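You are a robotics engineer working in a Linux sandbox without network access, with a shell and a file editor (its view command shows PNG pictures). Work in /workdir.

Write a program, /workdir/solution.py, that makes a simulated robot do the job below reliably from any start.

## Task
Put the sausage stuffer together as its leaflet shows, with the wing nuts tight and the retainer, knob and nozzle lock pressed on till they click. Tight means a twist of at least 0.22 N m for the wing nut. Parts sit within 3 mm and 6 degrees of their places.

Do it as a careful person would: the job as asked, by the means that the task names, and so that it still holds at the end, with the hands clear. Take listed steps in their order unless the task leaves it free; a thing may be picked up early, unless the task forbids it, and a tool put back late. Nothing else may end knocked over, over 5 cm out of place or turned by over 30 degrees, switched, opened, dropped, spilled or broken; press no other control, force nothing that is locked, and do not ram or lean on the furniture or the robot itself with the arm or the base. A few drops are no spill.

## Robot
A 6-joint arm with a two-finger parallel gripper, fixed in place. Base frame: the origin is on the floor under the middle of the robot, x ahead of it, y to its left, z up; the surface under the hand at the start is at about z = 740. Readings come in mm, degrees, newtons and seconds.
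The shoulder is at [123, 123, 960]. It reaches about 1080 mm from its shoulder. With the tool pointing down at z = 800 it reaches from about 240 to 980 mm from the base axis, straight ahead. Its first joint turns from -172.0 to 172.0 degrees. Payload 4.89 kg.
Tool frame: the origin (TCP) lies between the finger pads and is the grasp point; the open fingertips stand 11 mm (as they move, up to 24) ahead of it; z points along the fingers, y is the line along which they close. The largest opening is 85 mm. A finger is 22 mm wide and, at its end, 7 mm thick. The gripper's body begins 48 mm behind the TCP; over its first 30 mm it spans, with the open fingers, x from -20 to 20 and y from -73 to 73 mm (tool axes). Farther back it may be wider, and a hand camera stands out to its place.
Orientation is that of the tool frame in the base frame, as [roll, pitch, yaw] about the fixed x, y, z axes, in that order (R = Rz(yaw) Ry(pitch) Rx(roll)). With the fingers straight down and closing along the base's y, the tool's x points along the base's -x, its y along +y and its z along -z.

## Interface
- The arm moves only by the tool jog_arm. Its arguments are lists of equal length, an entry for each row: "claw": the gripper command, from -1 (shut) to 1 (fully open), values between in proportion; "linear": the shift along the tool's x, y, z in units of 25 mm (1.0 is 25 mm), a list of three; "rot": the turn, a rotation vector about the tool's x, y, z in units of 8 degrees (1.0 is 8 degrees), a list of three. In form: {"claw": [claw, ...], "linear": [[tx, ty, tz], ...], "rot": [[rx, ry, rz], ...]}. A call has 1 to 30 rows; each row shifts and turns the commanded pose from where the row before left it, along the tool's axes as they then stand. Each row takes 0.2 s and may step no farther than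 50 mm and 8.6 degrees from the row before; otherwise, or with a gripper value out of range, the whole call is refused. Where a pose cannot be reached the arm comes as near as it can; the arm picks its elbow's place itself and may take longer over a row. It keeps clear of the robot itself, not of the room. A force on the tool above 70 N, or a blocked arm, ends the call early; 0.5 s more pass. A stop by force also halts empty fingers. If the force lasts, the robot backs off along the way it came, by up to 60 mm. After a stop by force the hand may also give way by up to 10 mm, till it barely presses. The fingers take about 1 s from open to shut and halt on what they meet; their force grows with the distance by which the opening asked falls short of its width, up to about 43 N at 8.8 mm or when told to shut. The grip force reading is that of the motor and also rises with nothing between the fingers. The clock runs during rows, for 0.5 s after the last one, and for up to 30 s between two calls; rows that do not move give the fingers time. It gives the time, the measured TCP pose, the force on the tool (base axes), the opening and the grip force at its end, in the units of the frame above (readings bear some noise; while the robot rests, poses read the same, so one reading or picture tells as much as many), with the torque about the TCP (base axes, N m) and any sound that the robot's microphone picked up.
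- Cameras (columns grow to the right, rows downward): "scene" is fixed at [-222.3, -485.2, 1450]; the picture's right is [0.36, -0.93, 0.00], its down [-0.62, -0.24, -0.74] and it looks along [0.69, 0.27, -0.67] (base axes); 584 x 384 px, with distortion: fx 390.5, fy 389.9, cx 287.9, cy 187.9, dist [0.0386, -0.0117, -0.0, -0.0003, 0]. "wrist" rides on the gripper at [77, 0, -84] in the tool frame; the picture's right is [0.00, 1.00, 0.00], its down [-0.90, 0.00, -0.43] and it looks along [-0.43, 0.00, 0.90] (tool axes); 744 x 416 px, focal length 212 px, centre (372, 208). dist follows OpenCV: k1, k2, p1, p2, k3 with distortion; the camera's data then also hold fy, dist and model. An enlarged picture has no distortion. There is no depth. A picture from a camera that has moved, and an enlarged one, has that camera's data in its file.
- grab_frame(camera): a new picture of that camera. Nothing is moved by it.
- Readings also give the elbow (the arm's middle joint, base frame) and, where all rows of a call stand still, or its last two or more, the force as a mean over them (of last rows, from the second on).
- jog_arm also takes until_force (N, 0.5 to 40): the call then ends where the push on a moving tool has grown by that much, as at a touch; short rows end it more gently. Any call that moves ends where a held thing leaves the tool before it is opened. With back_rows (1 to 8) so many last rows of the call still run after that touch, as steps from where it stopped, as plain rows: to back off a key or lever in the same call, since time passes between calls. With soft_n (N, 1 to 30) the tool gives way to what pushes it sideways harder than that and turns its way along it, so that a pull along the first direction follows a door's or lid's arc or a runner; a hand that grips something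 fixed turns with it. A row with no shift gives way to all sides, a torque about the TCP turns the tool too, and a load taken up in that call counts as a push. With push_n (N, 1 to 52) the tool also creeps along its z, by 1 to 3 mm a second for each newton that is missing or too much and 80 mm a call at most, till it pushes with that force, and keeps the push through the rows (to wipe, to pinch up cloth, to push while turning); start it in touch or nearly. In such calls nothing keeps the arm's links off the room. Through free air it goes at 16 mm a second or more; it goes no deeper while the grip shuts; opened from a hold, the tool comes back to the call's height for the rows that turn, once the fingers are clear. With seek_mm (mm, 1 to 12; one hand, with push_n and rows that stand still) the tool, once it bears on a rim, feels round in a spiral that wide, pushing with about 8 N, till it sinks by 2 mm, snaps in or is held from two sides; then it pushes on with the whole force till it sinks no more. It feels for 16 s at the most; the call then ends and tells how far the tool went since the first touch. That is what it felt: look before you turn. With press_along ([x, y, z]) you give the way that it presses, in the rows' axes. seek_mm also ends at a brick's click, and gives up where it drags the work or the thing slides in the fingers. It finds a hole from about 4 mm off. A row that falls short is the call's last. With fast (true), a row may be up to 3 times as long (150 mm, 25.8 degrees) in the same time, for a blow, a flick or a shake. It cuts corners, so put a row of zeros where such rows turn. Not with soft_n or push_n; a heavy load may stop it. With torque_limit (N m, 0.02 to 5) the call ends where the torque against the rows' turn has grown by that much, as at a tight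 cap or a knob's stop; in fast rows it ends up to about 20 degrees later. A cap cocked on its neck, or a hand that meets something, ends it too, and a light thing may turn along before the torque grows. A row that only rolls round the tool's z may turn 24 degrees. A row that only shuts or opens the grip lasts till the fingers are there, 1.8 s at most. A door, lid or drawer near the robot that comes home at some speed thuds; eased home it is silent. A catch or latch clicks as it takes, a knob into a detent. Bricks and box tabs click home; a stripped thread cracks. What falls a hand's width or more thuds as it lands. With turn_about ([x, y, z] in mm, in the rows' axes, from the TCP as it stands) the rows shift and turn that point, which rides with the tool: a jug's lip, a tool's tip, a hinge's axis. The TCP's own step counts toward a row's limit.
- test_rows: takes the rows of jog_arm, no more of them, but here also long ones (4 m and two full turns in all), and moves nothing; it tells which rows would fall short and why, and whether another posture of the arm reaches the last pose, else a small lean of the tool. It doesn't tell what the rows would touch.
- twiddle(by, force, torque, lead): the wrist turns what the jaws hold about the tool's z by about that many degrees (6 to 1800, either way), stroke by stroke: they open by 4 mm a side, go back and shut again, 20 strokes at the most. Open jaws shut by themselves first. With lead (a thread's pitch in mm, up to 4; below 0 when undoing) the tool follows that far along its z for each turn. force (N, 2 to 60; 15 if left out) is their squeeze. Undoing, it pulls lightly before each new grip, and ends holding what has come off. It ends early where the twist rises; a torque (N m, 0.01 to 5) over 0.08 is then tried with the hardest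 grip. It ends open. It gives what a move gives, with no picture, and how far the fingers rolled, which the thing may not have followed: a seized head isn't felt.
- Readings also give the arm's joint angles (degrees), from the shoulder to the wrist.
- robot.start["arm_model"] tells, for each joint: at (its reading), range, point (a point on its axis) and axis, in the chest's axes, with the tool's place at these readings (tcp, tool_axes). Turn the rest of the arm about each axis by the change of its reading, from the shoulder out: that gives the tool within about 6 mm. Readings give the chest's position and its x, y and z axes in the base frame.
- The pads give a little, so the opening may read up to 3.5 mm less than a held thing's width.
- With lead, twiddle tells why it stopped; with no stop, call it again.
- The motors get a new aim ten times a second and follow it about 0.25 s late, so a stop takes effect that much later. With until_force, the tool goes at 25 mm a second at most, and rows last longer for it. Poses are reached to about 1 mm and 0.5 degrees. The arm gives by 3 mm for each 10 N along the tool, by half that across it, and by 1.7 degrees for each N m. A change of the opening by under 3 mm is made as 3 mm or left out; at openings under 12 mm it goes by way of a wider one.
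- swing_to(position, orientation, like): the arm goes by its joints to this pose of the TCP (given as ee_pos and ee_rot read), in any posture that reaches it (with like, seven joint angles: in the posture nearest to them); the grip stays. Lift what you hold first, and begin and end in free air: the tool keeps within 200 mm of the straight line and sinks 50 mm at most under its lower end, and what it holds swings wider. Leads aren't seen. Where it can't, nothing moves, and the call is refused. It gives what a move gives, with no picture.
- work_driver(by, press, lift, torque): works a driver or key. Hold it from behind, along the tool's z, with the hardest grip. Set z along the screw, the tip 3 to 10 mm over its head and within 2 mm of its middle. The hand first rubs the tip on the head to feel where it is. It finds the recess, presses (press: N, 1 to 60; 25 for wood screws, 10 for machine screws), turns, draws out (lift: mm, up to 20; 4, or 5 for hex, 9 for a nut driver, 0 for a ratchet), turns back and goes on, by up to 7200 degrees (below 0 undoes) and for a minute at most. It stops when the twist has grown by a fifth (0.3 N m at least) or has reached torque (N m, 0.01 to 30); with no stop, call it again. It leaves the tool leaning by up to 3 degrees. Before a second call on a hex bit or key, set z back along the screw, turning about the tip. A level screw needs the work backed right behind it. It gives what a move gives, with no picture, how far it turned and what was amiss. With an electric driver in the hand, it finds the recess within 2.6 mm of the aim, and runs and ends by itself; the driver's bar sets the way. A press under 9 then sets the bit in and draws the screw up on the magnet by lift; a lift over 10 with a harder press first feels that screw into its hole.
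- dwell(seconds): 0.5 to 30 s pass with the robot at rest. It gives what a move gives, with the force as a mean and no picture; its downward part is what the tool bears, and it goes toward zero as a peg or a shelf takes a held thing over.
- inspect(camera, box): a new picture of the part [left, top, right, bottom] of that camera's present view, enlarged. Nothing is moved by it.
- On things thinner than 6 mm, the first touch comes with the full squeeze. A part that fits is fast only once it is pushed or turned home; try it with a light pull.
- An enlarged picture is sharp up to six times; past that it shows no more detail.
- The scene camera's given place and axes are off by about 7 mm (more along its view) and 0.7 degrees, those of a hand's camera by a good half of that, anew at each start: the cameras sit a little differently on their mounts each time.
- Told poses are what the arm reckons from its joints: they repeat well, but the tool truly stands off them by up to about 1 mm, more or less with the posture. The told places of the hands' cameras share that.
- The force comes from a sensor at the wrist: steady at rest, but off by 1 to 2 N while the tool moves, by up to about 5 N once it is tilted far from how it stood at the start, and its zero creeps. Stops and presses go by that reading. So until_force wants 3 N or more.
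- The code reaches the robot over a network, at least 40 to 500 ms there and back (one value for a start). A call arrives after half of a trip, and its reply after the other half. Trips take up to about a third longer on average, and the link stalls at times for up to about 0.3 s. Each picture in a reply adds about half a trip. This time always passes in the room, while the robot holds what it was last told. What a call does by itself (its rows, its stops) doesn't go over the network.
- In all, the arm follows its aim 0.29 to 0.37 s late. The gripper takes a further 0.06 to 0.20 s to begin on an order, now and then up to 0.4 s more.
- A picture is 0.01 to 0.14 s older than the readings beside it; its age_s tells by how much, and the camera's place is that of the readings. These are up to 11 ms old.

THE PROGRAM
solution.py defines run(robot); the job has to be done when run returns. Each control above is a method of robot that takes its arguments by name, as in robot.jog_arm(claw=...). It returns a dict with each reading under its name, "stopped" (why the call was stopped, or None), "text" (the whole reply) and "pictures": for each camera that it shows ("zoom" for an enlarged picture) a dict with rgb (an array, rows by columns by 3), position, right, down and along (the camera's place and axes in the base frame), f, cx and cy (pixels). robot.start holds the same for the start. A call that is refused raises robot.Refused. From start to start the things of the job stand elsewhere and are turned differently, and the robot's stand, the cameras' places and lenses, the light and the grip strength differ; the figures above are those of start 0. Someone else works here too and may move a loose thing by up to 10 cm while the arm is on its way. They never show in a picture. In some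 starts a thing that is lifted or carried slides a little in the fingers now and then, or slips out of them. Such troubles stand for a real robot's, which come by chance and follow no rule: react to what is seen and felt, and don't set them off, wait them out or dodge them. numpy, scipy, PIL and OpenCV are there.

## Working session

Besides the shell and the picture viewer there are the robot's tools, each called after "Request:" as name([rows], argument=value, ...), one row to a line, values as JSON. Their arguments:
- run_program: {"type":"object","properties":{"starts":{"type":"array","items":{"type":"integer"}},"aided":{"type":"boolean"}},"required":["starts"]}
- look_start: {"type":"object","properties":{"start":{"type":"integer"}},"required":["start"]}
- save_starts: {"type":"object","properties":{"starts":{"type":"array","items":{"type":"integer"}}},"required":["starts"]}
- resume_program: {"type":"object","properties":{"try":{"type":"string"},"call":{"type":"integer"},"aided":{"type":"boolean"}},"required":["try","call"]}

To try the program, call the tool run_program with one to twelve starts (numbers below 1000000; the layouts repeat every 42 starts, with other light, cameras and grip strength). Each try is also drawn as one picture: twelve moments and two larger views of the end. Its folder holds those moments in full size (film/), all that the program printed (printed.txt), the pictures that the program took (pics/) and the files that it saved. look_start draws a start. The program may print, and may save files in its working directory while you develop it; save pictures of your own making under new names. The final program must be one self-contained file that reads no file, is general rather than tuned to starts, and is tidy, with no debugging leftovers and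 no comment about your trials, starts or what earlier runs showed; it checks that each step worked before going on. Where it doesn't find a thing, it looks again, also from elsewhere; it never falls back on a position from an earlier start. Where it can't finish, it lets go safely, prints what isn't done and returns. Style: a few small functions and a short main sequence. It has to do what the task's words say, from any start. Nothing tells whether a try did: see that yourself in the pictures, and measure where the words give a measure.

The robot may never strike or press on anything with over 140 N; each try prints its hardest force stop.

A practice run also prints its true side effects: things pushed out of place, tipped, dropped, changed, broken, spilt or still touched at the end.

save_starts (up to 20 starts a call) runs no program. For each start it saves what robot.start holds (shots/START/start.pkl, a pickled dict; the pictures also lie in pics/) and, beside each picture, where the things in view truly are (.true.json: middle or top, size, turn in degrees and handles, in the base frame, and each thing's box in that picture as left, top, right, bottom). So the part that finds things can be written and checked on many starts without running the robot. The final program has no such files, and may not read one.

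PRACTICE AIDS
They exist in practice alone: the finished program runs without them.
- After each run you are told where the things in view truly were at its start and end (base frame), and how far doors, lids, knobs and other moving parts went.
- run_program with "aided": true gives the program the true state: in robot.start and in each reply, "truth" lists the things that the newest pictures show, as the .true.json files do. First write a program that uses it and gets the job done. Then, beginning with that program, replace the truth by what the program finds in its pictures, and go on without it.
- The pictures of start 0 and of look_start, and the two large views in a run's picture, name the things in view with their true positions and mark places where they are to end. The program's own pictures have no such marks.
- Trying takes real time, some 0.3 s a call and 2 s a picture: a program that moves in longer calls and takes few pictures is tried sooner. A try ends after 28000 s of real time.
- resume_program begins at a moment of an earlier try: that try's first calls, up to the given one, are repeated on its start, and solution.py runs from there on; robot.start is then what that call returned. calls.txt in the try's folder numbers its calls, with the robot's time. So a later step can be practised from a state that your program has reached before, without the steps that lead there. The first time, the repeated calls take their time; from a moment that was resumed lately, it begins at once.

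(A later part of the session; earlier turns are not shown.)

```bash
cd /workdir/dev; cat src/f_find.py src/g_world.py
```

```text
# ---------------------------------------------------------------- finding parts

class Part:
    def __init__(self, kind, pose, score=1.0):
        self.kind, self.shape, self.pose, self.score = kind, kind.shape, pose, score

    @property
    def centre(self):
        return carry(self.pose, self.shape.centre)

    def overlaps(self, shape, pose):
        return (shape.distance(carry(inverse(pose) @ self.pose, self.shape.core)) < 0.5).mean() > 0.1


def resting_axes(kind, effort):
    """The ways in which the kind may rest: upright, commonly (effort 1), or at all (effort 2)."""
    step = min(24, np.degrees(5 / kind.shape.reach))
    for tilt in ([0], kind.tilts, range(0, 91 if kind in REVERSIBLE else 181, 30 if kind.symmetry else 15))[effort]:
        upright = tilt % 180 == 0
        for roll in range(0, kind.symmetry, 30) if effort == 2 and kind.symmetry and not upright else [0]:
            for yaw in np.arange(0, (kind.symmetry or 1) if upright else 360, step):
                yield turn(yaw * Z) @ turn(tilt * X) @ turn(roll * Z)


def best_views(views, shape, pose):
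    """From each place of the camera, the view that holds the most of the shape, and holds it nearest to its middle."""
    chosen, core = {}, carry(pose, shape.core[:20])
    shares = {view: view.frames(view.locate(core), 10).mean() for view in views}
    for view in sorted(views, key=lambda view: (-shares[view], np.abs(view.locate(core) / view.size - 0.5).max())):
        if shares[view] > 0.3:
            chosen.setdefault(view.station, view)
    return list(chosen.values())


def likeness(kind, pose, views):
    """How well the pictures bear out a part of this kind at this pose, in outline and colour (0 to 1)."""
    painted = [0.0]
    for view in views:
        core = carry(pose, kind.shape.core)
        painted += list(view.values(view.paints[kind.paint], core)[view.frames(view.locate(core))])
    return agreement(kind.shape, pose, views) * min(1, 0.3 + np.mean(painted))


def spots(views, area, paint):
    """Places in the area, well apart, where most of the camera's places show sharp edges by that paint."""
    seen, busy = {}, {}
    for view in views:
        mask = view.busy & view.unexplained & cv2.dilate(view.paints[paint], np.ones((7, 7), "u1"))
        seen[view.station] = seen.get(view.station, 0) | view.values(view.unexplained, area)
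        busy[view.station] = busy.get(view.station, 0) | view.values(mask, area)
    live, found = area[sum(busy.values()) > np.maximum(0.6 * sum(seen.values()), 1)], []
    near = cdist(live, live, "chebyshev") < 19
    while near.sum(1).max(initial=0) > 5:
        most = near.sum(1).argmax()
        found.append(live[most])
        near &= np.outer(~near[most], ~near[most])
    return found


def proposals(kind, places, views, effort):
    """Rough poses of the kind, the best first and at most one resting near each place."""
    shape, found = kind.shape, []
    changes = lattice(*[np.linspace(-24, 24, 21)] * 2, (-12, -7, -2, 3), [0], [0], [0])
    poses = [frame(axes=axes) @ frame(-point) for axes in resting_axes(kind, effort)
             for point in (shape.spine if effort else [shape.centre])]
    poses = [raised(pose, -carry(pose, shape.skin)[:, 2].min()) for pose in poses]
    for place in places:
        near = best_views(views, shape, frame(place) @ poses[0])
        if len(near) > 1:
            found.append(best_match(shape, [frame(place) @ pose for pose in poses], changes, near, kind.paint))
    return [pose for score, pose in sorted(found, key=lambda entry: -entry[0]) if score > 0.2]


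def refined(kind, pose, views, tries=3):
    """The part that fits the views best near a rough pose."""
    shape, tilt, parts = kind.shape, min(12, 300 / kind.shape.reach), []
    for attempt in range(tries + 1):
        start = shake(shape, pose, views, kind.paint, (2, 2, 3, tilt, tilt, tilt)) if attempt else pose
        fitted = fit(shape, start, views, (2, 1.2, 0.6), (3, 3, 3, 5, 5, 5))
        parts.append(Part(kind, fitted, likeness(kind, fitted, views)))
        if parts[-1].score > 0.8:
            break
    best = max(parts, key=lambda part: part.score)
    if kind is LOCK:
        # Turned half round, it differs only in the place of its hole.
        turned = nudged(best.pose, np.r_[0 * Z, 180 * Z], shape.centre)
        parts.append(Part(kind, turned, likeness(kind, turned, views)))
    return max(parts, key=lambda part: part.score)


def relocated(part, views):
    """The part as the views show it near its last known pose; standing level, unless a tilt fits them better."""
    free, top, levels = refined(part.kind, part.pose, views), 2 * part.shape.centre[2] * Z, []
    tilt = angle_between(free.pose[:3, 2], Z)
    if tilt > 11:
        return free
    for pose, pivot in ((free.pose, 0 * Z), (free.pose, top), (part.pose, top)):
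        start = frame(carry(pose, pivot) - pivot, turn(heading(pose[:3, 0]) * Z))
        pose = fit(part.shape, start, views, (2, 1.2, 0.6), (3, 3, 3, 0.001, 0.001, 5))
        levels.append(Part(part.kind, pose, likeness(part.kind, pose, views)))
    level = max(levels, key=lambda level: level.score)
    return level if level.score > free.score - (0.15 if tilt < 2.5 else 0.03) else free


def identify(world, area, views, efforts):
    """Add to the world those of its missing parts that the views show clearly. Returns doubtful ones, the best first."""
    doubtful = []
    for view in views:
        for shape, pose in world.things() + view.blockers[:1]:
            if shape not in (STANDS, RAILS):
                view.discount(shape, pose, filled=shape not in (MAT, TABLE, BASE))
        view.blockers += [(part.shape, part.pose) for part in world.loose()]
    for effort in efforts:
        kinds = [kind for kind in world.missing() if effort != 1 or kind.tilts != (0,)]
        places = {paint: spots(views, area, paint) + world.ledges() * (effort == 2) for paint in {kind.paint for kind in kinds}}
        found = [refined(kind, pose, best_views(views, kind.shape, pose))
                 for kind in kinds for pose in proposals(kind, places[kind.paint], views, effort)[:2 * kind.count + effort]]
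        for part in sorted(found, key=lambda part: -part.score):
            if part.score > 0.72 and world.admits(part):
                world.parts.append(part)
                LOG('  found', effort, part.kind.name, round(part.score, 2), carry(inverse(world.base), part.centre).round(), round(angle_between(part.pose[:3, 2], Z)))  #dev
                for view in views:
                    view.discount(part.shape, part.pose)
                    view.blockers.append((part.shape, part.pose))
        doubtful += [part for part in found if part.score > 0.48]
    return sorted(doubtful, key=lambda part: -part.score)


# ---------------------------------------------------------------- keeping clear

class World:
    """What is known to stand on the table. `tried` are tool poses at which the present step has been attempted."""

    def __init__(self):
        self.base, self.mats, self.fixtures, self.parts, self.fitted, self.tried = None, {}, [], [], [], []

    def stand_base(self, base):
        self.base = base
        self.fixtures = [(BASE, base), (LEAFLET, base @ LEAFLET_POSE), (TABLE, raised(base, TABLE_TOP - PLATE_TOP))]

    def loose(self, kind=None):
        return [part for part in self.parts if part not in self.fitted and kind in (None, part.kind)]

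    def missing(self):
        return [kind for kind in KINDS if sum(part.kind is kind for part in self.parts) < kind.count]

    def admits(self, part):
        """Whether a part of this kind is missing, and no other is known to be in its place."""
        return part.kind in self.missing() and not any(part.overlaps(other.shape, other.pose) for other in self.parts)

    def ledges(self):
        """Places on the fitted parts where a dropped one could come to rest."""
        return [carry(part.pose, place) for part in self.fitted for place in LEDGES.get(part.kind, ())]

    def things(self, ignore=()):
        return self.fixtures + [(part.shape, part.pose) for part in self.parts if part not in ignore]

    def rest(self, part):
        """Set a loose part down on what it stands on. Of two ends that are alike, call the upper or nearer one its top."""
        if part.kind in REVERSIBLE and part.pose[:3, 2] @ (Z - 0.3 * unit(part.centre * [1, 1, 0])) < 0:
            part.pose = nudged(part.pose, np.r_[0 * Z, 180 * Y], part.shape.centre)
        height = self.landing(part.pose, np.c_[part.shape.skin, 0 * part.shape.skin[:, 0]], self.parts, 2)
        if abs(height) < 2:
            part.pose = raised(part.pose, height)

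    def room(self, poses, spheres, ignore=(), limit=15.0):
        """For each pose, the least distance (up to `limit`) between the things and balls that ride with it."""
        poses = np.asarray(poses)
        centres = spheres[:, :3] @ poses[:, :3, :3].transpose(0, 2, 1) + poses[:, None, :3, 3]
        return self.gaps(centres, spheres[:, 3], ignore, limit).min(1)

    def landing(self, pose, spheres, ignore, span):
        """The height, up to `span` over or under the pose, at which balls that come down with it first touch."""
        heights = np.linspace(span, -span, 41)
        return max(heights[self.room([raised(pose, height) for height in heights], spheres, ignore, 1) <= 0], default=-span)

    def headway(self, pose, spheres, part):
        """How far balls that ride with the pose have to rise to be clear of all but the part."""
        heights = np.arange(0, 320, 4)
        return max(heights[self.room([raised(pose, height) for height in heights], spheres, [part]) < 13], default=-4) + 4

    def gaps(self, centres, radii, ignore=(), limit=15.0):
        gaps, radii = np.full(centres.shape[:-1], float(limit)), np.broadcast_to(radii, centres.shape[:-1])
        for shape, pose in self.things(ignore):
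            offsets = centres - carry(pose, shape.centre)
            near = np.einsum("...i,...i", offsets, offsets) < (shape.reach + radii + limit) ** 2
            if near.any():
                gaps[near] = np.minimum(gaps[near], shape.distance(carry(inverse(pose), centres[near])) - radii[near])
        return gaps


class Pilot:
    """Takes the hand from place to place without touching anything."""

    def __init__(self, arm, world):
        self.arm, self.chain, self.world = arm, arm.chain, world

    def posture(self, pose):
        """Joint angles for the pose if they keep the arm well clear of the robot itself and of all else, or None."""
        joints = self.chain.joints(pose)
        if joints is None or joints[0] < -106 or joints[2] < 14 or not 25 < joints[4] < 146:
            return None
        if (joints < self.chain.limits[:, 0] + 4).any() or (joints > self.chain.limits[:, 1] - 4).any():
            return None
        places = self.chain.links(joints)[1][1:]
        if norm(places[1, :2]) < 265 and places[1, 2] < self.chain.root[2] - 50:
            return None
        centres = np.vstack([np.linspace(a, b, 5) for a, b in zip(places, places[1:])])
        return joints if self.world.gaps(centres, 62).min() > 10 else None

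    def within_reach(self, pose):
        """The pose, drawn towards the robot as far as it takes to reach it."""
        inward = unit((self.chain.root - pose[:3, 3]) * [1, 1, 0])
        for distance in range(0, 400, 10):
            joints = self.chain.joints(frame(distance * inward) @ pose)
            if joints is not None and joints[2] > 16:
                return frame(distance * inward) @ pose
        raise Trouble("a place is out of reach")

    def bulk(self):
        """Balls that fill the hand and outline its load."""
        spheres, load = hand_balls(round(self.arm.gap)), self.arm.load
        if load:
            return np.vstack([spheres, np.c_[carry(self.arm.hold, load.shape.dots[:, :3]), load.shape.dots[:, 3]]])
        return spheres

    def above(self, pose):
        """The lowest pose straight over this one from which the hand is free to move sideways."""
        return raised(pose, self.world.headway(pose, self.bulk(), self.arm.load))

    def route(self, start, end):
        """The lowest clear way from start to end: up, across and down. None if there is none."""
        for level in min(start[2, 3], end[2, 3]) + np.arange(0, 400, 25):
            a, b = (self.within_reach(raised(pose, max(0, level - pose[2, 3]))) for pose in (start, end))
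            path = [a, *self.arm.sweep(a, b), end]
            if self.world.room(tween([start, *path], 8), self.bulk(), [self.arm.load]).min() > 10:
                return path
        return None

    def travel(self, end):
        """Rise clear, go to the pose, which lies in free air, and come to rest there. Returns whether there was a way."""
        start = self.above(self.arm.aim)
        path = self.route(start, end) if self.posture(end) is not None else None
        if path is None or not self.arm.can_follow([start, *path]):
            return False
        if self.arm.follow([start, *path], pause=3)["stopped"]:
            raise Trouble(f"the arm was stopped on its way: {self.arm.reading['stopped']}")
        return True

    def climb(self, pose):
        """Go to a point over the pose that is higher than any loose part can reach, if there is a way."""
        self.travel(self.above(self.within_reach(raised(pose, max(0, MAT_TOP + 250 - pose[2, 3])))))
```

```bash
cd /workdir/dev; cat src/i_hand.py src/ia_search.py
```

```text
# ---------------------------------------------------------------- handling parts

PECKS = [radius * turn(angle * Z)[0] for radius, count in ((0, 1), (1, 6), (2, 10))
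         for angle in np.linspace(0, 360, count, endpoint=False)]


class Hand:
    """Looks at parts, picks them up and sets them down.

    `plan` is the plan by which a part was last taken, and `sight` its pose in the fingers as the camera shows it.
    """

    def __init__(self, robot):
        self.arm, self.world, self.plan, self.sight = Arm(robot), World(), None, None
        self.eye, self.pilot = Eye(self.arm), Pilot(self.arm, self.world)

    def picture(self, part):
        blockers = [thing for thing in self.world.things([part]) if thing[0] not in (TABLE, LEAFLET)]
        return self.eye.shoot(part.centre, part.shape.reach + 10, blockers)

    def hover(self, pose):
        if not self.pilot.travel(self.pilot.above(pose)):
            raise Trouble("there is no clear way for the arm")

    def confirm(self, part):
        """Make sure, as far as it shows from here, that the part has not been moved."""
        view = self.picture(part)
        SEEN("confirm", self, part, refined(part.kind, part.pose, [view], 0), [view])  #dev
        if len(view.visible(part.shape, part.pose)) > 80 and refined(part.kind, part.pose, [view], 0).score < 0.4:
            raise Lost(part, "has been moved")

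    def visit(self, pose):
        """Bring the empty hand over the pose. It comes from high up, and first looks at the taller parts round about."""
        if norm((pose - self.arm.aim)[:2, 3]) > 100:
            self.pilot.climb(self.arm.aim)
            self.pilot.climb(pose)
            for part in self.world.loose():
                if part.centre[2] > MAT_TOP + 15 and norm((part.centre - pose[:3, 3])[:2]) < 200:
                    self.confirm(part)
        self.hover(pose)

    def locate(self, part, least=0.55):
        """Bring the part's pose up to date, looking from where the hand is and from either side of that."""
        self.arm.open_to(85)
        home, views = self.arm.aim, []
        for shift in np.outer((60, -60, 0), unit(home[:3, 1] * [1, 1, 0])):
            if self.pilot.travel(self.pilot.above(frame(shift) @ home)):
                views.append(self.picture(part))
        seen = relocated(part, views)
        SEEN("locate", self, part, seen, views)  #dev
        if seen.score < least:
            raise Lost(part, "is not where it should be")
        part.pose, part.score = seen.pose, seen.score

    def review(self, part, least=0.55):
        """Go to a part and locate it, from the front if the arm gets there."""
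        poses = [viewpoint(part.centre, heading(self.world.base[:3, 1]) + yaw, pitch, 150)
                 for pitch in (30, 55, 10) for yaw in (0, 45, -45)]
        self.visit(max(poses, key=lambda pose: self.pilot.posture(self.pilot.above(pose)) is not None))
        self.locate(part, least)

    def sighting(self):
        """The held part's pose in the tool's frame, as the camera shows it."""
        arm, part = self.arm, self.arm.load
        if part.kind.soft:
            part.shape = part.kind.shape.squashed(min(1, arm.gap / self.plan.width))
        view = self.picture(part)
        slides = lattice(range(-8, 9), [0], range(-8, 9), [0], range(-15, 16, 3), [0]).reshape(-1, 3) @ arm.pose[:3, :3].T
        starts = arm.pose @ self.sight, best_match(part.shape, [part.pose], slides.reshape(-1, 6), [view])[1]
        fits = [fit(part.shape, pose, [view], (2, 1.2, 0.6, 0.4), (3, 3, 3, 5, 5, 5)) for pose in starts]
        scores = np.array([agreement(part.shape, pose, [view]) for pose in fits]) + (0.05, 0)
        WATCH(self, part, view, inverse(arm.pose) @ fits[scores.argmax()], scores)  #dev
        if scores.max() < 0.55 and arm.reading["finger_force"] < 1:
            raise Lost(arm.unload(), "slipped out of the fingers")
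        if scores.max() < 0.55:
            raise Trouble(f"the {part.kind.name} does not sit in the fingers as it should")
        return inverse(arm.pose) @ fits[scores.argmax()]

    def slide(self, seen):
        """The slide between the pads that best explains a sighting, and how much of it (mm) the camera can really see.

        One picture tells little about distance, so a slide is taken to go downward where in doubt.
        """
        shape, down = self.arm.load.shape, self.arm.pose[2, :3] * [1, 0, 1]
        before, after = carry(self.sight, shape.centre), carry(seen, shape.centre)
        ray = unit(before - self.eye.mount[:3, 3])
        likely, noise = 16 * np.outer(down, down) + np.diag([2, 0, 2]), 3 * np.outer(ray, ray) + 0.05 * np.eye(3)
        shift = likely @ np.linalg.solve(likely + noise, after - before)
        slide = frame(before + shift, turn(twist(seen @ inverse(self.sight)) * Y)) @ frame(-before)
        core = carry(self.sight, shape.core)
        LOG(f"     slid {np.percentile(norm(np.cross(carry(slide, core) - core, ray)), 80):.1f}", shift.round(1), twist(slide)[1].round(1))  #dev
        return slide, np.percentile(norm(np.cross(carry(slide, core) - core, ray)), 80)

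    def watch(self):
        """Look at the held part, and allow for it if it has slid. Returns whether it has."""
        slide, extent = self.slide(self.sighting())
        if extent > 1:
            self.arm.hold, self.sight = slide @ self.arm.hold, slide @ self.sight
            self.arm.load.pose = self.arm.pose @ self.arm.hold
        return extent > 1

    def reach(self, pose, gap):
        """Come straight down to the pose with the fingers at this opening."""
        arm = self.arm
        arm.open_to(gap)
        if arm.follow([raised(pose, 4)], stride=5, until_force=5)["stopped"]:
            raise Trouble("the fingers met something on their way down")
        arm.shift(pose[:3, 3] - arm.pose[:3, 3], stride=2, pause=2)
        arm.settle(pose[:3, 3])

    def take(self, part, plan):
        """Grip the part as planned and lift it."""
        arm, self.plan = self.arm, plan
        self.hover(plan.pick)
        self.confirm(part)
        self.reach(plan.pick, plan.width + SLACK)
        floor = self.world.landing(plan.pick, tip_balls(plan.width + SLACK), [part], 5.5)
        if part.kind in SLIGHT and floor > -5.5:
            arm.shift((floor - 2) * Z, stride=1, until_force=4)
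        arm.grip(plan.width)
        LOG("  at pick", round(floor, 1), arm.pose[:3, 3] - plan.pick[:3, 3], arm.reading["wrist_force"], arm.gap, arm.reading["finger_force"])  #dev
        if not part.kind.soft and abs(arm.gap - plan.width) > 3.5:
            raise Trouble(f"the fingers did not get hold of the {part.kind.name}")
        hold = inverse(arm.pose) @ plan.start
        hold[1, 3] = (inverse(plan.pick) @ plan.start)[1, 3]
        arm.load, arm.hold, self.sight = part, hold, hold
        arm.follow([], pause=1)
        seen = self.sighting()
        if self.slide(seen)[1] > 3:
            raise Trouble(f"the {part.kind.name} gave way as it was gripped")
        self.sight = seen
        arm.follow([raised(arm.aim, 15)], stride=5)
        self.hover(arm.aim)
        self.watch()

    def bring(self, goal):
        """Carry the held part until it is over the goal."""
        for _ in range(4):
            self.hover(goal @ inverse(self.arm.hold))
            if not self.watch():
                return
        raise Trouble(f"the {self.arm.load.kind.name} keeps sliding in the fingers")

    def descend(self, place):
        """Lower the held part's origin on to the place, or until it meets something. Returns how far it stays above."""
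        arm, part = self.arm, self.arm.load
        for _ in range(8):
            height = part.pose[2, 3] - place[2]
            arm.settle(place + height * Z, arm.hold[:3, 3])
            leg = height + 1 if height < 25 else min(height - 12, 58)
            if arm.follow([raised(arm.aim, -leg)], stride=2, until_force=4)["stopped"] or height < 25:
                break
        LOG("  lower", round(part.pose[2, 3] - place[2], 1), "at", carry(inverse(self.world.base), part.pose[:3, 3]).round(1), "off", part.pose[:2, 3] - place[:2], arm.reading["wrist_force"], bool(arm.reading["stopped"]), arm.gap, arm.reading.get("heard"))  #dev
        return part.pose[2, 3] - place[2]

    def feel(self, place):
        """Let the wrist feel round with the held part until that sinks. Returns how far it stays above the place."""
        arm = self.arm
        arm.follow([], pause=3, push_n=8, seek_mm=3, press_along=(-arm.pose[2, :3]).tolist())
        LOG("  feel", round(arm.load.pose[2, 3] - place[2], 1), arm.reading["stopped"])  #dev
        return arm.load.pose[2, 3] - place[2]

    def lower(self, goal, slack, snug):
        """Lower the held part to the goal, or as near as the fingertips let it, trying round about where it meets a rim."""
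        arm = self.arm
        for count, peck in enumerate(PECKS[:3] if snug else PECKS):
            lift = max(0, self.world.landing(goal @ inverse(arm.hold), tip_balls(arm.gap), [arm.load], 8))
            place = goal[:3, 3] + lift * Z + peck
            if self.descend(place) < slack or snug and self.feel(place) < slack:
                return
            arm.shift(3 * Z)
            if (snug or count % 6 == 0) and self.watch():
                self.bring(goal)
        raise Trouble(f"the {arm.load.kind.name} does not go in")

    def release(self):
        """Open the fingers and rise clear."""
        arm = self.arm
        if arm.load:
            arm.unload()
            arm.open_to(self.plan.width + SLACK)
        elif arm.reading["finger_force"] > 5:
            arm.open_to(arm.gap + SLACK)
        arm.follow([self.pilot.above(raised(arm.aim, 30))], stride=12)

    def put_back(self):
        """Set the held part down where it came from, if there is one, and let go."""
        arm = self.arm
        if arm.load and norm((arm.load.pose - self.plan.start)[:3, 3]) > 8:
            self.hover(self.plan.start @ inverse(arm.hold))
            arm.follow([raised(self.plan.start, -5) @ inverse(arm.hold)], stride=2, until_force=4)
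        self.release()


# ---------------------------------------------------------------- getting to know the table

SURVEYS = [(325, -65), (-325, -65), (0, -45)], [(side * x, y) for side in SIDES for x, y in ((200, -120), (380, 70), (540, -90))]


def spot_base(hand):
    """Rough pose of the base, from either camera and from several places."""
    arm = hand.arm
    arm.follow([raised(arm.pose, max(0, 1100 - arm.pose[2, 3]))], pause=3)
    for toward in (-20, 20, -60, 60):
        for camera in ("wrist", "scene"):
            base = red_plate(View(arm.robot.grab_frame(camera=camera)["pictures"][camera]))
            if base is not None:
                return base
        hand.pilot.travel(frame(turn(toward * Z) @ (480, 0, 1130), tool_axes(toward)))
    raise Trouble("the stuffer's base is nowhere to be seen")


def measure_base(hand, base):
    """Look at the base from all round, which also shows how the camera sits on the hand."""
    eye, world, views = hand.eye, hand.world, []
    for yaw, pitch, distance, tilt in ((0, 12, 350, -3), (80, 45, 400, 30), (80, 5, 340, 0), (0, 60, 330, 35),
                                       (0, 10, 280, -20), (-80, 5, 340, 0), (-80, 45, 400, 30)):
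        world.stand_base(base)
        middle = carry(base, (0, -25, 70))
        if hand.pilot.travel(hand.pilot.within_reach(viewpoint(middle, heading(base[:3, 1]) + yaw, pitch, distance, tilt))):
            views.append(eye.shoot(middle, 135))
            seen = red_plate(views[0]) if len(views) == 1 else None
            if seen is not None:
                base = fit(BASE, seen, views, (10, 6, 3, 2), (20, 20, 2, 0.02, 0.02, 10))
    world.stand_base(eye.calibrate(base, views))
    LOG("base", world.base[:3, 3], np.round([agreement(BASE, world.base, [view]) for view in views], 2))  #dev
    return len(views) > 3 and agreement(BASE, world.base, views) > 0.65


def lookout(pilot, target, offset):
    """A tool pose that aims the camera at the target from `offset` away, or from nearer the robot if that is out of reach."""
    back, inward = pilot.world.base[:3, 1], unit((pilot.chain.root - target) * [1, 1, 0])
    for eye in target + offset + np.outer(range(0, 400, 20), inward):
        axes = tool_axes(heading(back), heading([offset[2], (target - eye) @ back]) - 10)
        pose = frame(eye - axes @ CAMERA_MOUNT[:3, 3], axes)
        if pilot.posture(pose) is not None:
            break
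    return pose


def overlook(hand, x, y):
    """Pictures of the table round a place in the base's frame, from four sides."""
    base, views = hand.world.base, []
    stuffer = [(BASE, base)] + [(part.shape, part.pose) for part in hand.world.fitted]
    hand.pilot.climb(hand.arm.aim)
    hand.arm.open_to(85)
    for aside, back in ((-130, -150), (-130, 90), (130, 90), (130, -150)):
        pose = lookout(hand.pilot, carry(base, (x, y, 0)), base[:3, :3] @ (aside * np.copysign(1, x), back, 350))
        if hand.pilot.travel(hand.pilot.above(pose)):
            targets = [*carry(base, lattice((x - 95, x + 95), (y - 115, y, y + 115), [10]))]
            targets += [carry(base, 170 * Z)] * (x == 0)
            views += [hand.eye.shoot(target, 90, stuffer) for target in targets]
    return views


def find_mat(world, side, views):
    rough = [world.base @ frame((298 * side, -55, MAT_TOP - PLATE_TOP)) @ spin(yaw) for yaw in range(-6, 7, 2)]
    shifts = lattice(*[range(-30, 31, 2)] * 2, *[[0]] * 4)
    mat = fit(MAT, best_match(MAT, rough, shifts, views)[1], views, (5, 3, 2, 1), (30, 30, 0.1, 0.02, 0.02, 10))
    world.fixtures += [(MAT, mat), (STANDS if side > 0 else RAILS, mat)]
    world.mats[side] = mat


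def verify(hand, part):
    """Add a doubtful part to the world if a close look bears it out."""
    hand.world.parts.append(part)
    try:
        hand.review(part, 0.62)
    except Trouble:
        hand.world.parts.remove(part)


def survey(hand, x, y, efforts=(0, 1, 2)):
    """Bring what is known of the loose parts round a place in the base's frame up to date."""
    world, views = hand.world, overlook(hand, x, y)
    if abs(x) > 300 and np.sign(x) not in world.mats:
        find_mat(world, np.sign(x), views)
    for part in world.loose():
        near = best_views(views, part.shape, part.pose)
        if len(near) > 2 and refined(part.kind, part.pose, near, 0).score < 0.45:
            world.parts.remove(part)
    area = carry(world.base, lattice(np.arange(x - 230, x + 231, 4), np.arange(max(y - 200, -248), y + 171, 4), [-3]))
    for part in identify(world, area, views, efforts):
        if world.admits(part):
            LOG('  doubt', part.kind.name, round(part.score, 2), carry(inverse(world.base), part.centre).round(), round(angle_between(part.pose[:3, 2], Z)))  #dev
            verify(hand, part)


def search(hand, near):
    """Survey the table, beginning near a point, until no part is missing."""
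    near = carry(inverse(hand.world.base), near)[:2]
    for x, y in [place for places in SURVEYS for place in sorted(places, key=lambda place: norm(place - near))]:
        if hand.world.missing():
            LOG('  survey', x, y, [kind.name for kind in hand.world.missing()], hand.arm.reading["time"])  #dev
            survey(hand, x, y)
```

```bash
cd /workdir/dev; cat t42.py; echo ------; cat t43.py; echo ------; cat t36.py; echo -----; cat off.py; echo ----; cat x_steps.py; echo ----; cat build.py; cat ed.py
```

```text
exec(open('/workdir/dev/off.py').read())
def load(run,k):
    global RESUME
    RESUME=pickle.load(open(f'/workdir/runs/{run}/state{k}.pkl','rb'))
    st=int(run.split('start')[1]);job=offline(st if st<20 else 0);step=STEPS[k];return job,step,job.world.loose(step.kind)[0]
def who(w,part,T,sph,lim=1):
    c=carry(T,sph[:,:3]);out=[]
    for k,(s,p) in enumerate(w.things([part])):
        d=s.distance(carry(inverse(p),c))-sph[:,3]
        if d.min()<lim: out.append((['base','leaflet','table'][k] if k<3 else k,float(round(d.min(),1)),sph[d.argmin()].round().tolist()))
    return out
if __name__=='__main__' and len(sys.argv)<2:
  for run in ('033_start24','033_start29','033_start22'):
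    job,step,part=load(run,3);w=job.world;w.rest(part)
    goals=np.array(job.goals(step));starts=np.array(part.kind.variants(part.pose))
    print(run,[(p.kind.name,(inverse(w.base)@p.pose)[:3,3].round(1),round(angle_between(p.pose[:3,2],Z),1)) for p in w.fitted],(inverse(w.base)@goals[0])[:3,3])
    C=list(candidates(w,part,part.kind.pinches[0],starts,goals,70));print(len(C))
    rise=max(40,w.headway(goals[0],part.shape.dots,part)+10);sph=np.vstack([hand_balls(56),hand_balls(46)])
    n=0
    for least,cost,grip in C:
        tools=goals@grip;t=tightness(w,part,tools,sph)
        for i in np.flatnonzero(t<np.inf):
            T=tools[i];n+=1
            if n<12: print(round(least,1),round(angle_between(T[:3,2],-Z)),round(heading(w.base[:3,:3].T@T[:3,2])),[job.pilot.posture(raised(T,h)) is not None for h in (0,rise+10)],[(h,who(w,part,raised(T,h),hand_balls(56))) for h in range(10,250,10) if who(w,part,raised(T,h),hand_balls(56))][:2])
    print(n,rise)
------
import sys;sys.argv.append('-')
exec(open('/workdir/dev/t42.py').read())
from collections import Counter
job,step,part=load('033_start24',3);w=job.world;w.rest(part)
goals=np.array(job.goals(step));starts=np.array(part.kind.variants(part.pose))
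C=list(candidates(w,part,part.kind.pinches[0],starts,goals,70));sph=np.vstack([hand_balls(56),hand_balls(46)])
for least,cost,grip in C:
    tools=goals@grip;r=w.room(tools,sph,[part]);i=r.argmax();T=tools[i]
    print(round(least,1),round(angle_between(T[:3,2],-Z)),grip[:3,3].round(1),round(heading(w.base[:3,:3].T@T[:3,2])),who(w,part,T,sph))
------
exec(open('/workdir/dev/dv.py').read().split("if __name__")[0])
import glob
for run in sorted(glob.glob('/workdir/runs/030_*'))+sorted(glob.glob('/workdir/runs/027_*')):
    run=run.split('/')[-1];D=loaddump(run);n=0
    for k,(tag,name,P,gap,vs) in enumerate(D):
        if name=='nozzle lock' and tag in('locate','confirm') and n<4:
            n+=1;V=[unpack(d,gap) for d in vs];T=nudged(P,np.r_[0*Z,180*Z],LOCK.shape.centre)
            print(run,k,tag,round(likeness(LOCK,P,V),2),round(likeness(LOCK,T,V),2))
-----
exec(open('/workdir/dev/load.py').read())
RESUME=None;CACHE=eval(open('/workdir/dev/cache.txt').read());exec(open('/workdir/dev/harness.py').read())
class FakeRobot:
    Refused=KeyError
    def __init__(s,i): s.start=pickle.load(open(f'/workdir/shots/{i}/start.pkl','rb'))
    def grab_frame(s,camera): return s.start
def offline(i): return resumed(FakeRobot(i))[0]
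----
def run(robot):
    cv2.setNumThreads(1)
    global JOB
    first=0
    try:
        if RESUME: job,first=resumed(robot)
        else:
            JOB=job=Job(robot);job.prepare()
            LOG('missing',[k.name for k in job.world.missing()])
        for k in range(first,17):
            CURRENT[0]=STEPS[k].kind.name
            save_state(job,k);LOG('==',k,STEPS[k].kind.name,job.arm.reading['time'],'cpu',round(time.process_time()));job.install(STEPS[k])
        save_state(job,17);LOG('ALL DONE',job.arm.reading['time'],'cpu',round(time.process_time()))
    except Exception: traceback.print_exc()
    JOB.withdraw()
    LOG('\n'*3+' '*3000)
----
import sys,glob
src=''.join(open(p).read() for p in sorted(glob.glob('/workdir/dev/src/*.py'))).rstrip('\n')+'\n'
if len(sys.argv)>1:
    R=None
    if len(sys.argv)>3:
        import pickle
        d=glob.glob(f'/workdir/runs/{sys.argv[2]}*')[0];R=pickle.load(open(f'{d}/state{sys.argv[3]}.pkl','rb'))
        L=[l.split() for l in open(d+'/calls.txt') if l[0].isdigit()]
        print('resume',d,'call',[l[0] for l in L if abs(float(l[1])-R['time'])<.06])
    src+='\n\nRESUME='+repr(R)+'\nCACHE='+open('/workdir/dev/cache.txt').read()+'\n'+open('/workdir/dev/harness.py').read()+'\n'+open(sys.argv[1]).read()
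else:
    src=''.join(l for l in src.splitlines(True) if not l.rstrip().endswith('#dev'))
open('/workdir/solution.py','w').write(src)
compile(src,'solution.py','exec')
def sub(p,a,b):
    p='/workdir/dev/src/'+p;s=open(p).read();assert s.count(a)==1,(p,s.count(a),a);open(p,'w').write(s.replace(a,b))
def between(p,a,b,new):
    p='/workdir/dev/src/'+p;s=open(p).read();i=s.index(a);j=s.index(b,i) if b else len(s);open(p,'w').write(s[:i]+new+s[j:])
```

```bash
cd /workdir/dev; cat src/d_vision.py; cat dv.py; cat harness.py
```

```text
# ---------------------------------------------------------------- pictures

class View:
    """One picture, the pose of its camera, and what stands in the way of that camera.

    Masks and coarse matching work on a copy that is shrunk to suit things at `distance`.
    """

    def __init__(self, picture, tool=None, mount=None, blockers=(), distance=1e4):
        self.rgb, self.blockers, self.tool = picture["rgb"], list(blockers), tool
        self.shrink = min(1.0, 1.8 * distance / picture["f"])
        self.fine = cv2.GaussianBlur(self.rgb.astype("u2") * 256, (0, 0), 0.8)
        self.f, self.centre = picture["f"], np.array([picture["cx"], picture["cy"]]) - 0.5
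        self.size = np.array(self.rgb.shape[1::-1])
        axes = Rotation.from_matrix(np.array([picture["right"], picture["down"], picture["along"]]).T).as_matrix()
        self.pose, self.station = frame(picture["position"], axes), tuple(np.round(picture["position"]))
        if tool is not None:
            # The camera's axes are told more finely than the tool's.
            self.tool = frame(tool[:3, 3], axes @ CAMERA_MOUNT[:3, :3].T)
            self.pose = self.tool @ mount

    @property
    def small(self):
        shrunk = cv2.resize(self.rgb.astype("f4"), None, fx=self.shrink, fy=self.shrink, interpolation=cv2.INTER_AREA)
        return cv2.GaussianBlur(shrunk, (0, 0), 0.8)

    def paints(self):
        """A mask for each colour of the kit."""
        red, green, blue = np.log(np.moveaxis(self.small, 2, 0) + 4)
        greenness, warmth = green - (red + blue) / 2, red - blue
        masks = {"red": (warmth > 0.45) & (greenness < -0.1), "yellow": (warmth > 0.45) & (greenness > 0.1),
                 "blue": warmth < -0.5, "grey": (np.abs(warmth) < 0.45) & (np.abs(greenness - 0.02) < 0.11)}
        return {paint: mask.astype("u1") for paint, mask in masks.items()} | {"mirror": np.ones(red.shape, "u1")}

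    def grain(self):
        """The way the edges run near each pixel, as vectors of twice their angle, up to 100 long."""
        level = np.log(self.small + 20)
        dx, dy = (cv2.Sobel(level, cv2.CV_32F, k, 1 - k) / 8 for k in (1, 0))
        field = np.dstack([(dx * dx - dy * dy).mean(2), (2 * dx * dy).mean(2)])
        field = cv2.GaussianBlur(field / (norm(field)[..., None] + 0.015 ** 2), (0, 0), 1.6)
        return np.round(100 * field / np.maximum(norm(field)[..., None], 0.6)).astype("i1")

    def busy(self):
        """A mask of the pixels near sharp edges; shadows are too soft to count."""
        level = np.log(self.small + 20)
        return cv2.dilate((norm(level - cv2.GaussianBlur(level, (0, 0), 2)) > 0.065).astype("u1"), np.ones((7, 7), "u1"))

    def unexplained(self):
        """A mask of the pixels that no known thing accounts for."""
        return np.ones_like(self.busy)

    def pixels(self, local):
        return self.f * local[..., :2] / np.maximum(local[..., 2:], 1e-3) + self.centre

    def locate(self, points):
        return self.pixels(carry(inverse(self.pose), points))

    def frames(self, pixels, margin=3):
        return ((pixels > margin) & (pixels < self.size - 1 - margin)).all(-1)

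    def on_level(self, pixels, height):
        """Where the pixels' rays meet a level plane."""
        flat = (np.asarray(pixels, float) - self.centre) / self.f
        rays = np.concatenate([flat, np.ones_like(flat[..., :1])], -1) @ self.pose[:3, :3].T
        return self.pose[:3, 3] + rays * (height - self.pose[2, 3]) / np.minimum(rays[..., 2:], -1e-3)

    def sample(self, pixels):
        return cv2.remap(self.fine, pixels.astype("f4"), None, cv2.INTER_LINEAR, borderMode=cv2.BORDER_REPLICATE) / np.float32(256)

    def values(self, mask, points):
        """The mask's values at those of the points that lie in the picture, and 0 at the others."""
        return cv2.remap(mask, (self.shrink * self.locate(points))[None].clip(-9, 9e3).astype("f4"), None, cv2.INTER_NEAREST)[0]

    def gather(self, field, local, pivot, changes):
        """A field's values at points in the camera's frame, after each small shift and turn about `pivot`."""
        axes = self.pose[:3, None, :3]
        motions = np.vstack([np.broadcast_to(axes, (3, *local.shape)), np.radians(np.cross(axes, local - pivot))])
        rates = (motions[..., :2] - motions[..., 2:] * local[:, :2] / local[:, 2:]) * self.f / local[:, 2:]
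        pixels = changes.astype("f4") @ rates.reshape(6, -1).astype("f4") + self.pixels(local).ravel().astype("f4")
        pixels *= self.shrink
        return cv2.remap(field, pixels.reshape(len(changes), -1, 2), None, cv2.INTER_NEAREST).reshape(len(changes), -1)

    def match(self, shape, pose, changes, paint=None):
        """How well the shape fits the picture's edges and colours after each of the changes (up to 1)."""
        into, toward = inverse(self.pose) @ pose, unit(carry(inverse(pose), self.pose[:3, 3]) - shape.centre)
        local, _, normals = self.project(shape, pose, shape.facing(tuple(np.round(4 * toward))))
        doubled = np.c_[normals[:, 0] ** 2 - normals[:, 1] ** 2, 2 * normals[:, 0] * normals[:, 1]].astype("f4")
        pivot = carry(into, shape.centre)
        score = self.gather(self.grain, local, pivot, changes) @ doubled.ravel() / (100 * len(local))
        if paint:
            score *= np.minimum(1, 0.3 + self.gather(self.paints[paint], carry(into, shape.core[:24]), pivot, changes).mean(1))
        return score

    def discount(self, shape, pose, filled=True):
        """Account for a known thing, or just for its outline."""
        for solid in shape.solids:
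            pixels = self.shrink * self.locate(carry(pose, solid.edges(6)[:, :3]))
            hull = cv2.convexHull(pixels.clip(-1e4, 1e4).astype("i4"))
            cv2.polylines(self.unexplained, [hull], True, 0, 19)
            if filled:
                cv2.fillConvexPoly(self.unexplained, hull, 0)

    def visible(self, shape, pose):
        """Indices of the shape's edge samples that this view would show."""
        eye = carry(inverse(pose), self.pose[:3, 3])
        points, tangents = shape.outline(eye)
        crosswise = np.abs((unit(eye - points) * tangents).sum(1)) < 0.95
        keep = np.flatnonzero(crosswise & self.frames(self.locate(carry(pose, points))))
        keep = keep[~shape.hides(points[keep], eye)]
        for other, place in self.blockers:
            into = inverse(place) @ pose
            keep = keep[~other.hides(carry(into, points[keep]), carry(into, eye))]
        return keep

    def project(self, shape, pose, pick):
        """Edge samples in the camera's frame, their pixels, and their normals in the picture."""
        into = inverse(self.pose) @ pose
        points, tangents = shape.outline(inverse(into)[:3, 3], pick)
        local, tangents = carry(into, points), tangents @ into[:3, :3].T
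        along = unit(tangents[:, :2] - local[:, :2] * tangents[:, 2:] / local[:, 2:])
        return local, self.pixels(local), along[:, ::-1] * [-1, 1]

    def search(self, pixels, normals, reach):
        """Offset along each normal to the likeliest edge within about `reach` pixels, and its strength (0 to 1)."""
        steps = np.arange(-np.ceil(reach) - 2, np.ceil(reach) + 3)
        lines = pixels[:, None] + steps[:, None] * normals[:, None]
        along = normals[:, None, ::-1] * [-1, 1]
        profile = sum(self.sample(lines + k * along) for k in (-1.5, 0, 1.5)) / 3
        slope = norm(profile[:, 2:] - profile[:, :-2]) / 2
        before, peak, after = slope[:, :-2], slope[:, 1:-1], slope[:, 2:]
        strength = peak ** 2 / (peak + 1.5 + 0.02 * norm(profile[:, 2:-2])) ** 2 * ((peak >= before) & (peak > after))
        offset = steps[2:-2] + np.clip(0.5 * (after - before) / np.maximum(2 * peak - before - after, 1e-6), -1, 1)
        best = np.arange(len(pixels)), (strength * np.exp(-(offset / reach) ** 2)).argmax(1)
        return offset[best], strength[best]


def equations(view, shape, pose, local, normals, offsets):
    """How small shifts and turns of the shape and of the camera, each in its own frame, move edges by `offsets`."""
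    pull = view.f / local[:, 2:] * np.c_[normals, -(normals * local[:, :2]).sum(1) / local[:, 2]]
    into = inverse(pose) @ view.pose
    own, lever = pull @ into[:3, :3].T, carry(into, local) - shape.centre
    return np.c_[own, np.radians(np.cross(lever, own)), -pull, -np.radians(np.cross(local, pull)), offsets]


def edge_equations(view, shape, pose, pick, reach):
    """Weighted equations that take the picked edge samples to the edges found within `reach` pixels."""
    local, pixels, normals = view.project(shape, pose, pick)
    offsets, strength = view.search(pixels, normals, reach)
    weights = np.sqrt(strength / (1 + (2.5 * offsets / reach) ** 2))
    return equations(view, shape, pose, local, normals, offsets) * weights[:, None]


def shift_equations(view, shape, pose):
    """Equations that take the shape to where this view alone shows it, up to 16 mm away."""
    shifts = lattice(range(-16, 17), range(-16, 17), range(-9, 10, 3)) @ view.pose[:3, :3].T
    seen = fit(shape, best_match(shape, [pose], np.hstack([shifts, 0 * shifts]), [view])[1], [view], (2, 1))
    pick = view.visible(shape, pose)
    local, pixels, normals = view.project(shape, pose, pick)
    return equations(view, shape, pose, local, normals, ((view.project(shape, seen, pick)[1] - pixels) * normals).sum(1))


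def nudged(pose, change, centre=0 * Z):
    """The pose shifted and turned (about `centre`) in its own frame."""
    return pose @ frame(centre + change[:3], turn(change[3:6])) @ frame(-centre)


def solve(rows, drift, spread):
    """Least-squares change, held by a prior of width `spread` from which the estimate is `drift` away."""
    a, b, stiffness = rows[:, :len(spread)], rows[:, -1], 1 / np.square(spread)
    return np.linalg.solve(a.T @ a + np.diag(stiffness), a.T @ b - stiffness * drift)


def fit(shape, pose, views, reaches=(3, 2, 1, 0.6, 0.4), spread=(3, 3, 3, 8, 8, 8)):
    """Bring the shape's edges onto those in the pictures; `reaches` are the search widths in mm."""
    drift = np.zeros(6)
    for reach in reaches:
        picks = [(view, view.visible(shape, pose)) for view in views]
        for _ in range(2):
            rows = [edge_equations(view, shape, pose, pick, max(1.5, reach * view.f / norm(view.pose[:3, 3] - pose[:3, 3])))
                    for view, pick in picks if len(pick)]
            if not rows:
                return pose
            change = solve(np.vstack(rows), drift, spread)
            pose, drift = nudged(pose, change, shape.centre), drift + change
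    return pose


def agreement(shape, pose, views):
    """The share (0 to 1) of the shape's visible edges that the pictures bear out, each camera's aim being a little off."""
    marks = [np.zeros(20)]
    for view in views:
        pick = view.visible(shape, pose)
        if len(pick):
            local, pixels, normals = view.project(shape, pose, pick)
            reach, slack, tries = max(1.2, 0.5 * view.f / local[:, 2].mean()), 0.003 * view.f, []
            for width in (reach + slack, reach, 0):
                offset, strength = view.search(pixels, normals, reach)
                tries.append(np.minimum(strength / 0.4, 1) * (np.abs(offset) < reach))
                if width:
                    offset, strength = view.search(pixels, normals, width)
                    pixels = pixels + solve(np.c_[normals, offset] * strength[:, None], 0, (slack, slack))
            marks.append(max(tries, key=np.sum))
    return np.concatenate(marks).mean()


def best_match(shape, poses, changes, views, paint=None):
    """The best score and pose that come of making one of the changes (in the base frame) to one of the poses."""
    scores = np.array([sum(view.match(shape, pose, changes, paint) for view in views) for pose in poses]) / len(views)
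    which, how = np.unravel_index(scores.argmax(), scores.shape)
    back = poses[which][:3, :3].T
    return scores.max(), nudged(poses[which], np.r_[back @ changes[how, :3], back @ changes[how, 3:]], shape.centre)


def shake(shape, pose, views, paint, spread):
    """Improve a rough pose by ever smaller random changes."""
    for scale in (1, 0.8, 0.6, 0.45, 0.3, 0.2):
        changes = np.vstack([np.zeros(6), RANDOM.normal(size=(1500, 6)) * spread * scale])
        pose = best_match(shape, [pose], changes, views, paint)[1]
    return pose

exec(open('/workdir/dev/load.py').read())
KIND={k.name:k for k in KINDS}
def unpack(d,gap):
    v=View(dict(rgb=d['rgb'] if 'rgb' in d else cv2.imdecode(d['jpg'],1),f=d['f'],cx=d['centre'][0]+.5,cy=d['centre'][1]+.5,position=d['pose'][:3,3],right=d['pose'][:3,0],down=d['pose'][:3,1],along=d['pose'][:3,2]),blockers=[(finger_shape(gap),d['tool'])])
    v.tool=d['tool'];v.shrink=d['shrink'];return v
def loaddump(run):
    f=open(glob.glob(f'/workdir/runs/{run}/dump.pkl' if '_' in run else f'/workdir/runs/{run}*/dump.pkl')[0],'rb');D=[]
    try:
        while True:
            e=pickle.load(f);D+=e if isinstance(e,list) else [e]
    except Exception: return D
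if __name__=='__main__':
    D=loaddump(sys.argv[1]);ims=[];lab=[]
    for k,(tag,name,P,gap,vs) in enumerate(D):
        if any(all(w in f'{tag} {name} #{k}#' for w in a.split('+')) for a in sys.argv[2:]):
            for d in vs:
                v=unpack(d,gap);im=draw(v,[(KIND[name].shape if name in KIND else BASE,P)]);ims.append(cv2.resize(im[::-1,::-1],None,fx=.66,fy=.66,interpolation=cv2.INTER_AREA));lab.append(f'{k} {tag} {name}')
    sheet(ims,3,labels=lab)
import pickle, time, traceback
np.set_printoptions(suppress=True,linewidth=200,precision=2)
KIND={k.name:k for k in KINDS}
def cached(robot):
    if RESUME: return RESUME
    return CACHE.get(str(np.round(robot.start['pictures']['scene']['position']).astype(int).tolist()))
def from_cache(robot, world, eye):
    C=cached(robot);eye.mount=np.array(C['mount']);base=np.array(C['base'])
    world.stand_base(base);world.mats={1:np.array(C['mats'][0]),-1:np.array(C['mats'][1])};world.fixtures+=[(MAT,world.mats[1]),(MAT,world.mats[-1]),(STANDS,world.mats[1]),(RAILS,world.mats[-1])]
    world.parts=[Part(KIND[n],np.array(P)) for n,P in C['parts']]
    return base
class _Dump:
    n=0
    def append(s,e):
        s.n+=1
        with open('dump.pkl','ab') as f: pickle.dump(e,f)
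DUMP=_Dump()
def LOG(*a): print(*a,flush=True)
def pack(v): return dict(jpg=cv2.imencode('.jpg',v.rgb,[cv2.IMWRITE_JPEG_QUALITY,97,cv2.IMWRITE_JPEG_SAMPLING_FACTOR,cv2.IMWRITE_JPEG_SAMPLING_FACTOR_444])[1],f=v.f,centre=v.centre,pose=v.pose,tool=v.tool,shrink=v.shrink)
def delta(a,b,tool,shape):
    R=tool[:3,:3]; return np.r_[R.T@(carry(b,shape.centre)-carry(a,shape.centre)), R.T@np.degrees(np.cross(a[:3,2],b[:3,2]))].round(1)
def SEEN(tag,hand,part,seen,views):
    LOG(f'  #{DUMP.n} {tag} {part.kind.name} {seen.score:.2f} moved',(seen.centre-part.centre).round(1),'tilt',round(angle_between(seen.pose[:3,2],Z),1),'at',carry(inverse(hand.world.fixtures[0][1]),seen.pose[:3,3]).round(1),TRUE(hand,seen))
    DUMP.append((tag,part.kind.name,seen.pose,hand.arm.gap,[pack(v) for v in views]))
def WATCH(hand,part,view,seen,scores):
    T=hand.arm.pose
    LOG(f'  #{DUMP.n} watch',scores.round(2),delta(T@hand.sight,T@seen,T,part.shape),'gap',hand.arm.gap,hand.arm.reading['finger_force'],TRUE(hand,part))
    DUMP.append(('watch',part.kind.name,T@seen,hand.arm.gap,[pack(view)]))
_last={}
def SPY(eye,reply):
    eye.last=reply
    for u in reply.get('truth',[]):
        n=u['name'];c=np.array(u['centre']);old=_last.setdefault(n,[])
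        if all(norm(c-o)>4 for o in old):
            if len(old)>=(KIND[n].count if n in KIND else 1) and n!=CURRENT[0]: LOG('  !! MOVED',n,old[-1],c,'tilt',u['tilt'],'t',eye.arm.reading['time'],'hand',eye.arm.pose[:3,3].round())
            old.append(c)
CURRENT=[None]
def dump(): pass

def save_state(job,k):
    r=lambda P:np.round(P,6).tolist();w=job.world
    pickle.dump(dict(step=k,time=job.arm.reading['time'],claw=job.arm.claw,base=r(w.base),mount=r(job.hand.eye.mount),mats=[r(w.mats[1]),r(w.mats[-1])],load=(w.parts.index(job.arm.load),r(job.arm.hold)) if job.arm.load else None,parts=[(p.kind.name,r(p.pose)) for p in w.parts],fitted=[w.parts.index(p) for p in w.fitted]),open(f'state{k}.pkl','wb'))
def resumed(robot):
    job=Job(robot);from_cache(robot,job.world,job.hand.eye);C=cached(robot)
    job.world.fitted=[job.world.parts[i] for i in C.get('fitted',[])];job.arm.claw=C.get('claw',1.)
    if C.get('load'): job.arm.load=job.world.parts[C['load'][0]];job.arm.hold=np.array(C['load'][1])
    global JOB;JOB=job
    return job,C.get('step',0)
def TRUE(hand,part):
    T=[u for u in hand.eye.last.get('truth',[]) if u['name']==part.kind.name]
    if not T: return 'unseen'
    u=min(T,key=lambda u:norm(np.array(u['centre'])-part.centre))
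    return f"TRUE-est {(np.array(u['centre'])-part.centre).round(1)} tilt {u['tilt']}/{angle_between(part.pose[:3,2],Z):.0f}"
```

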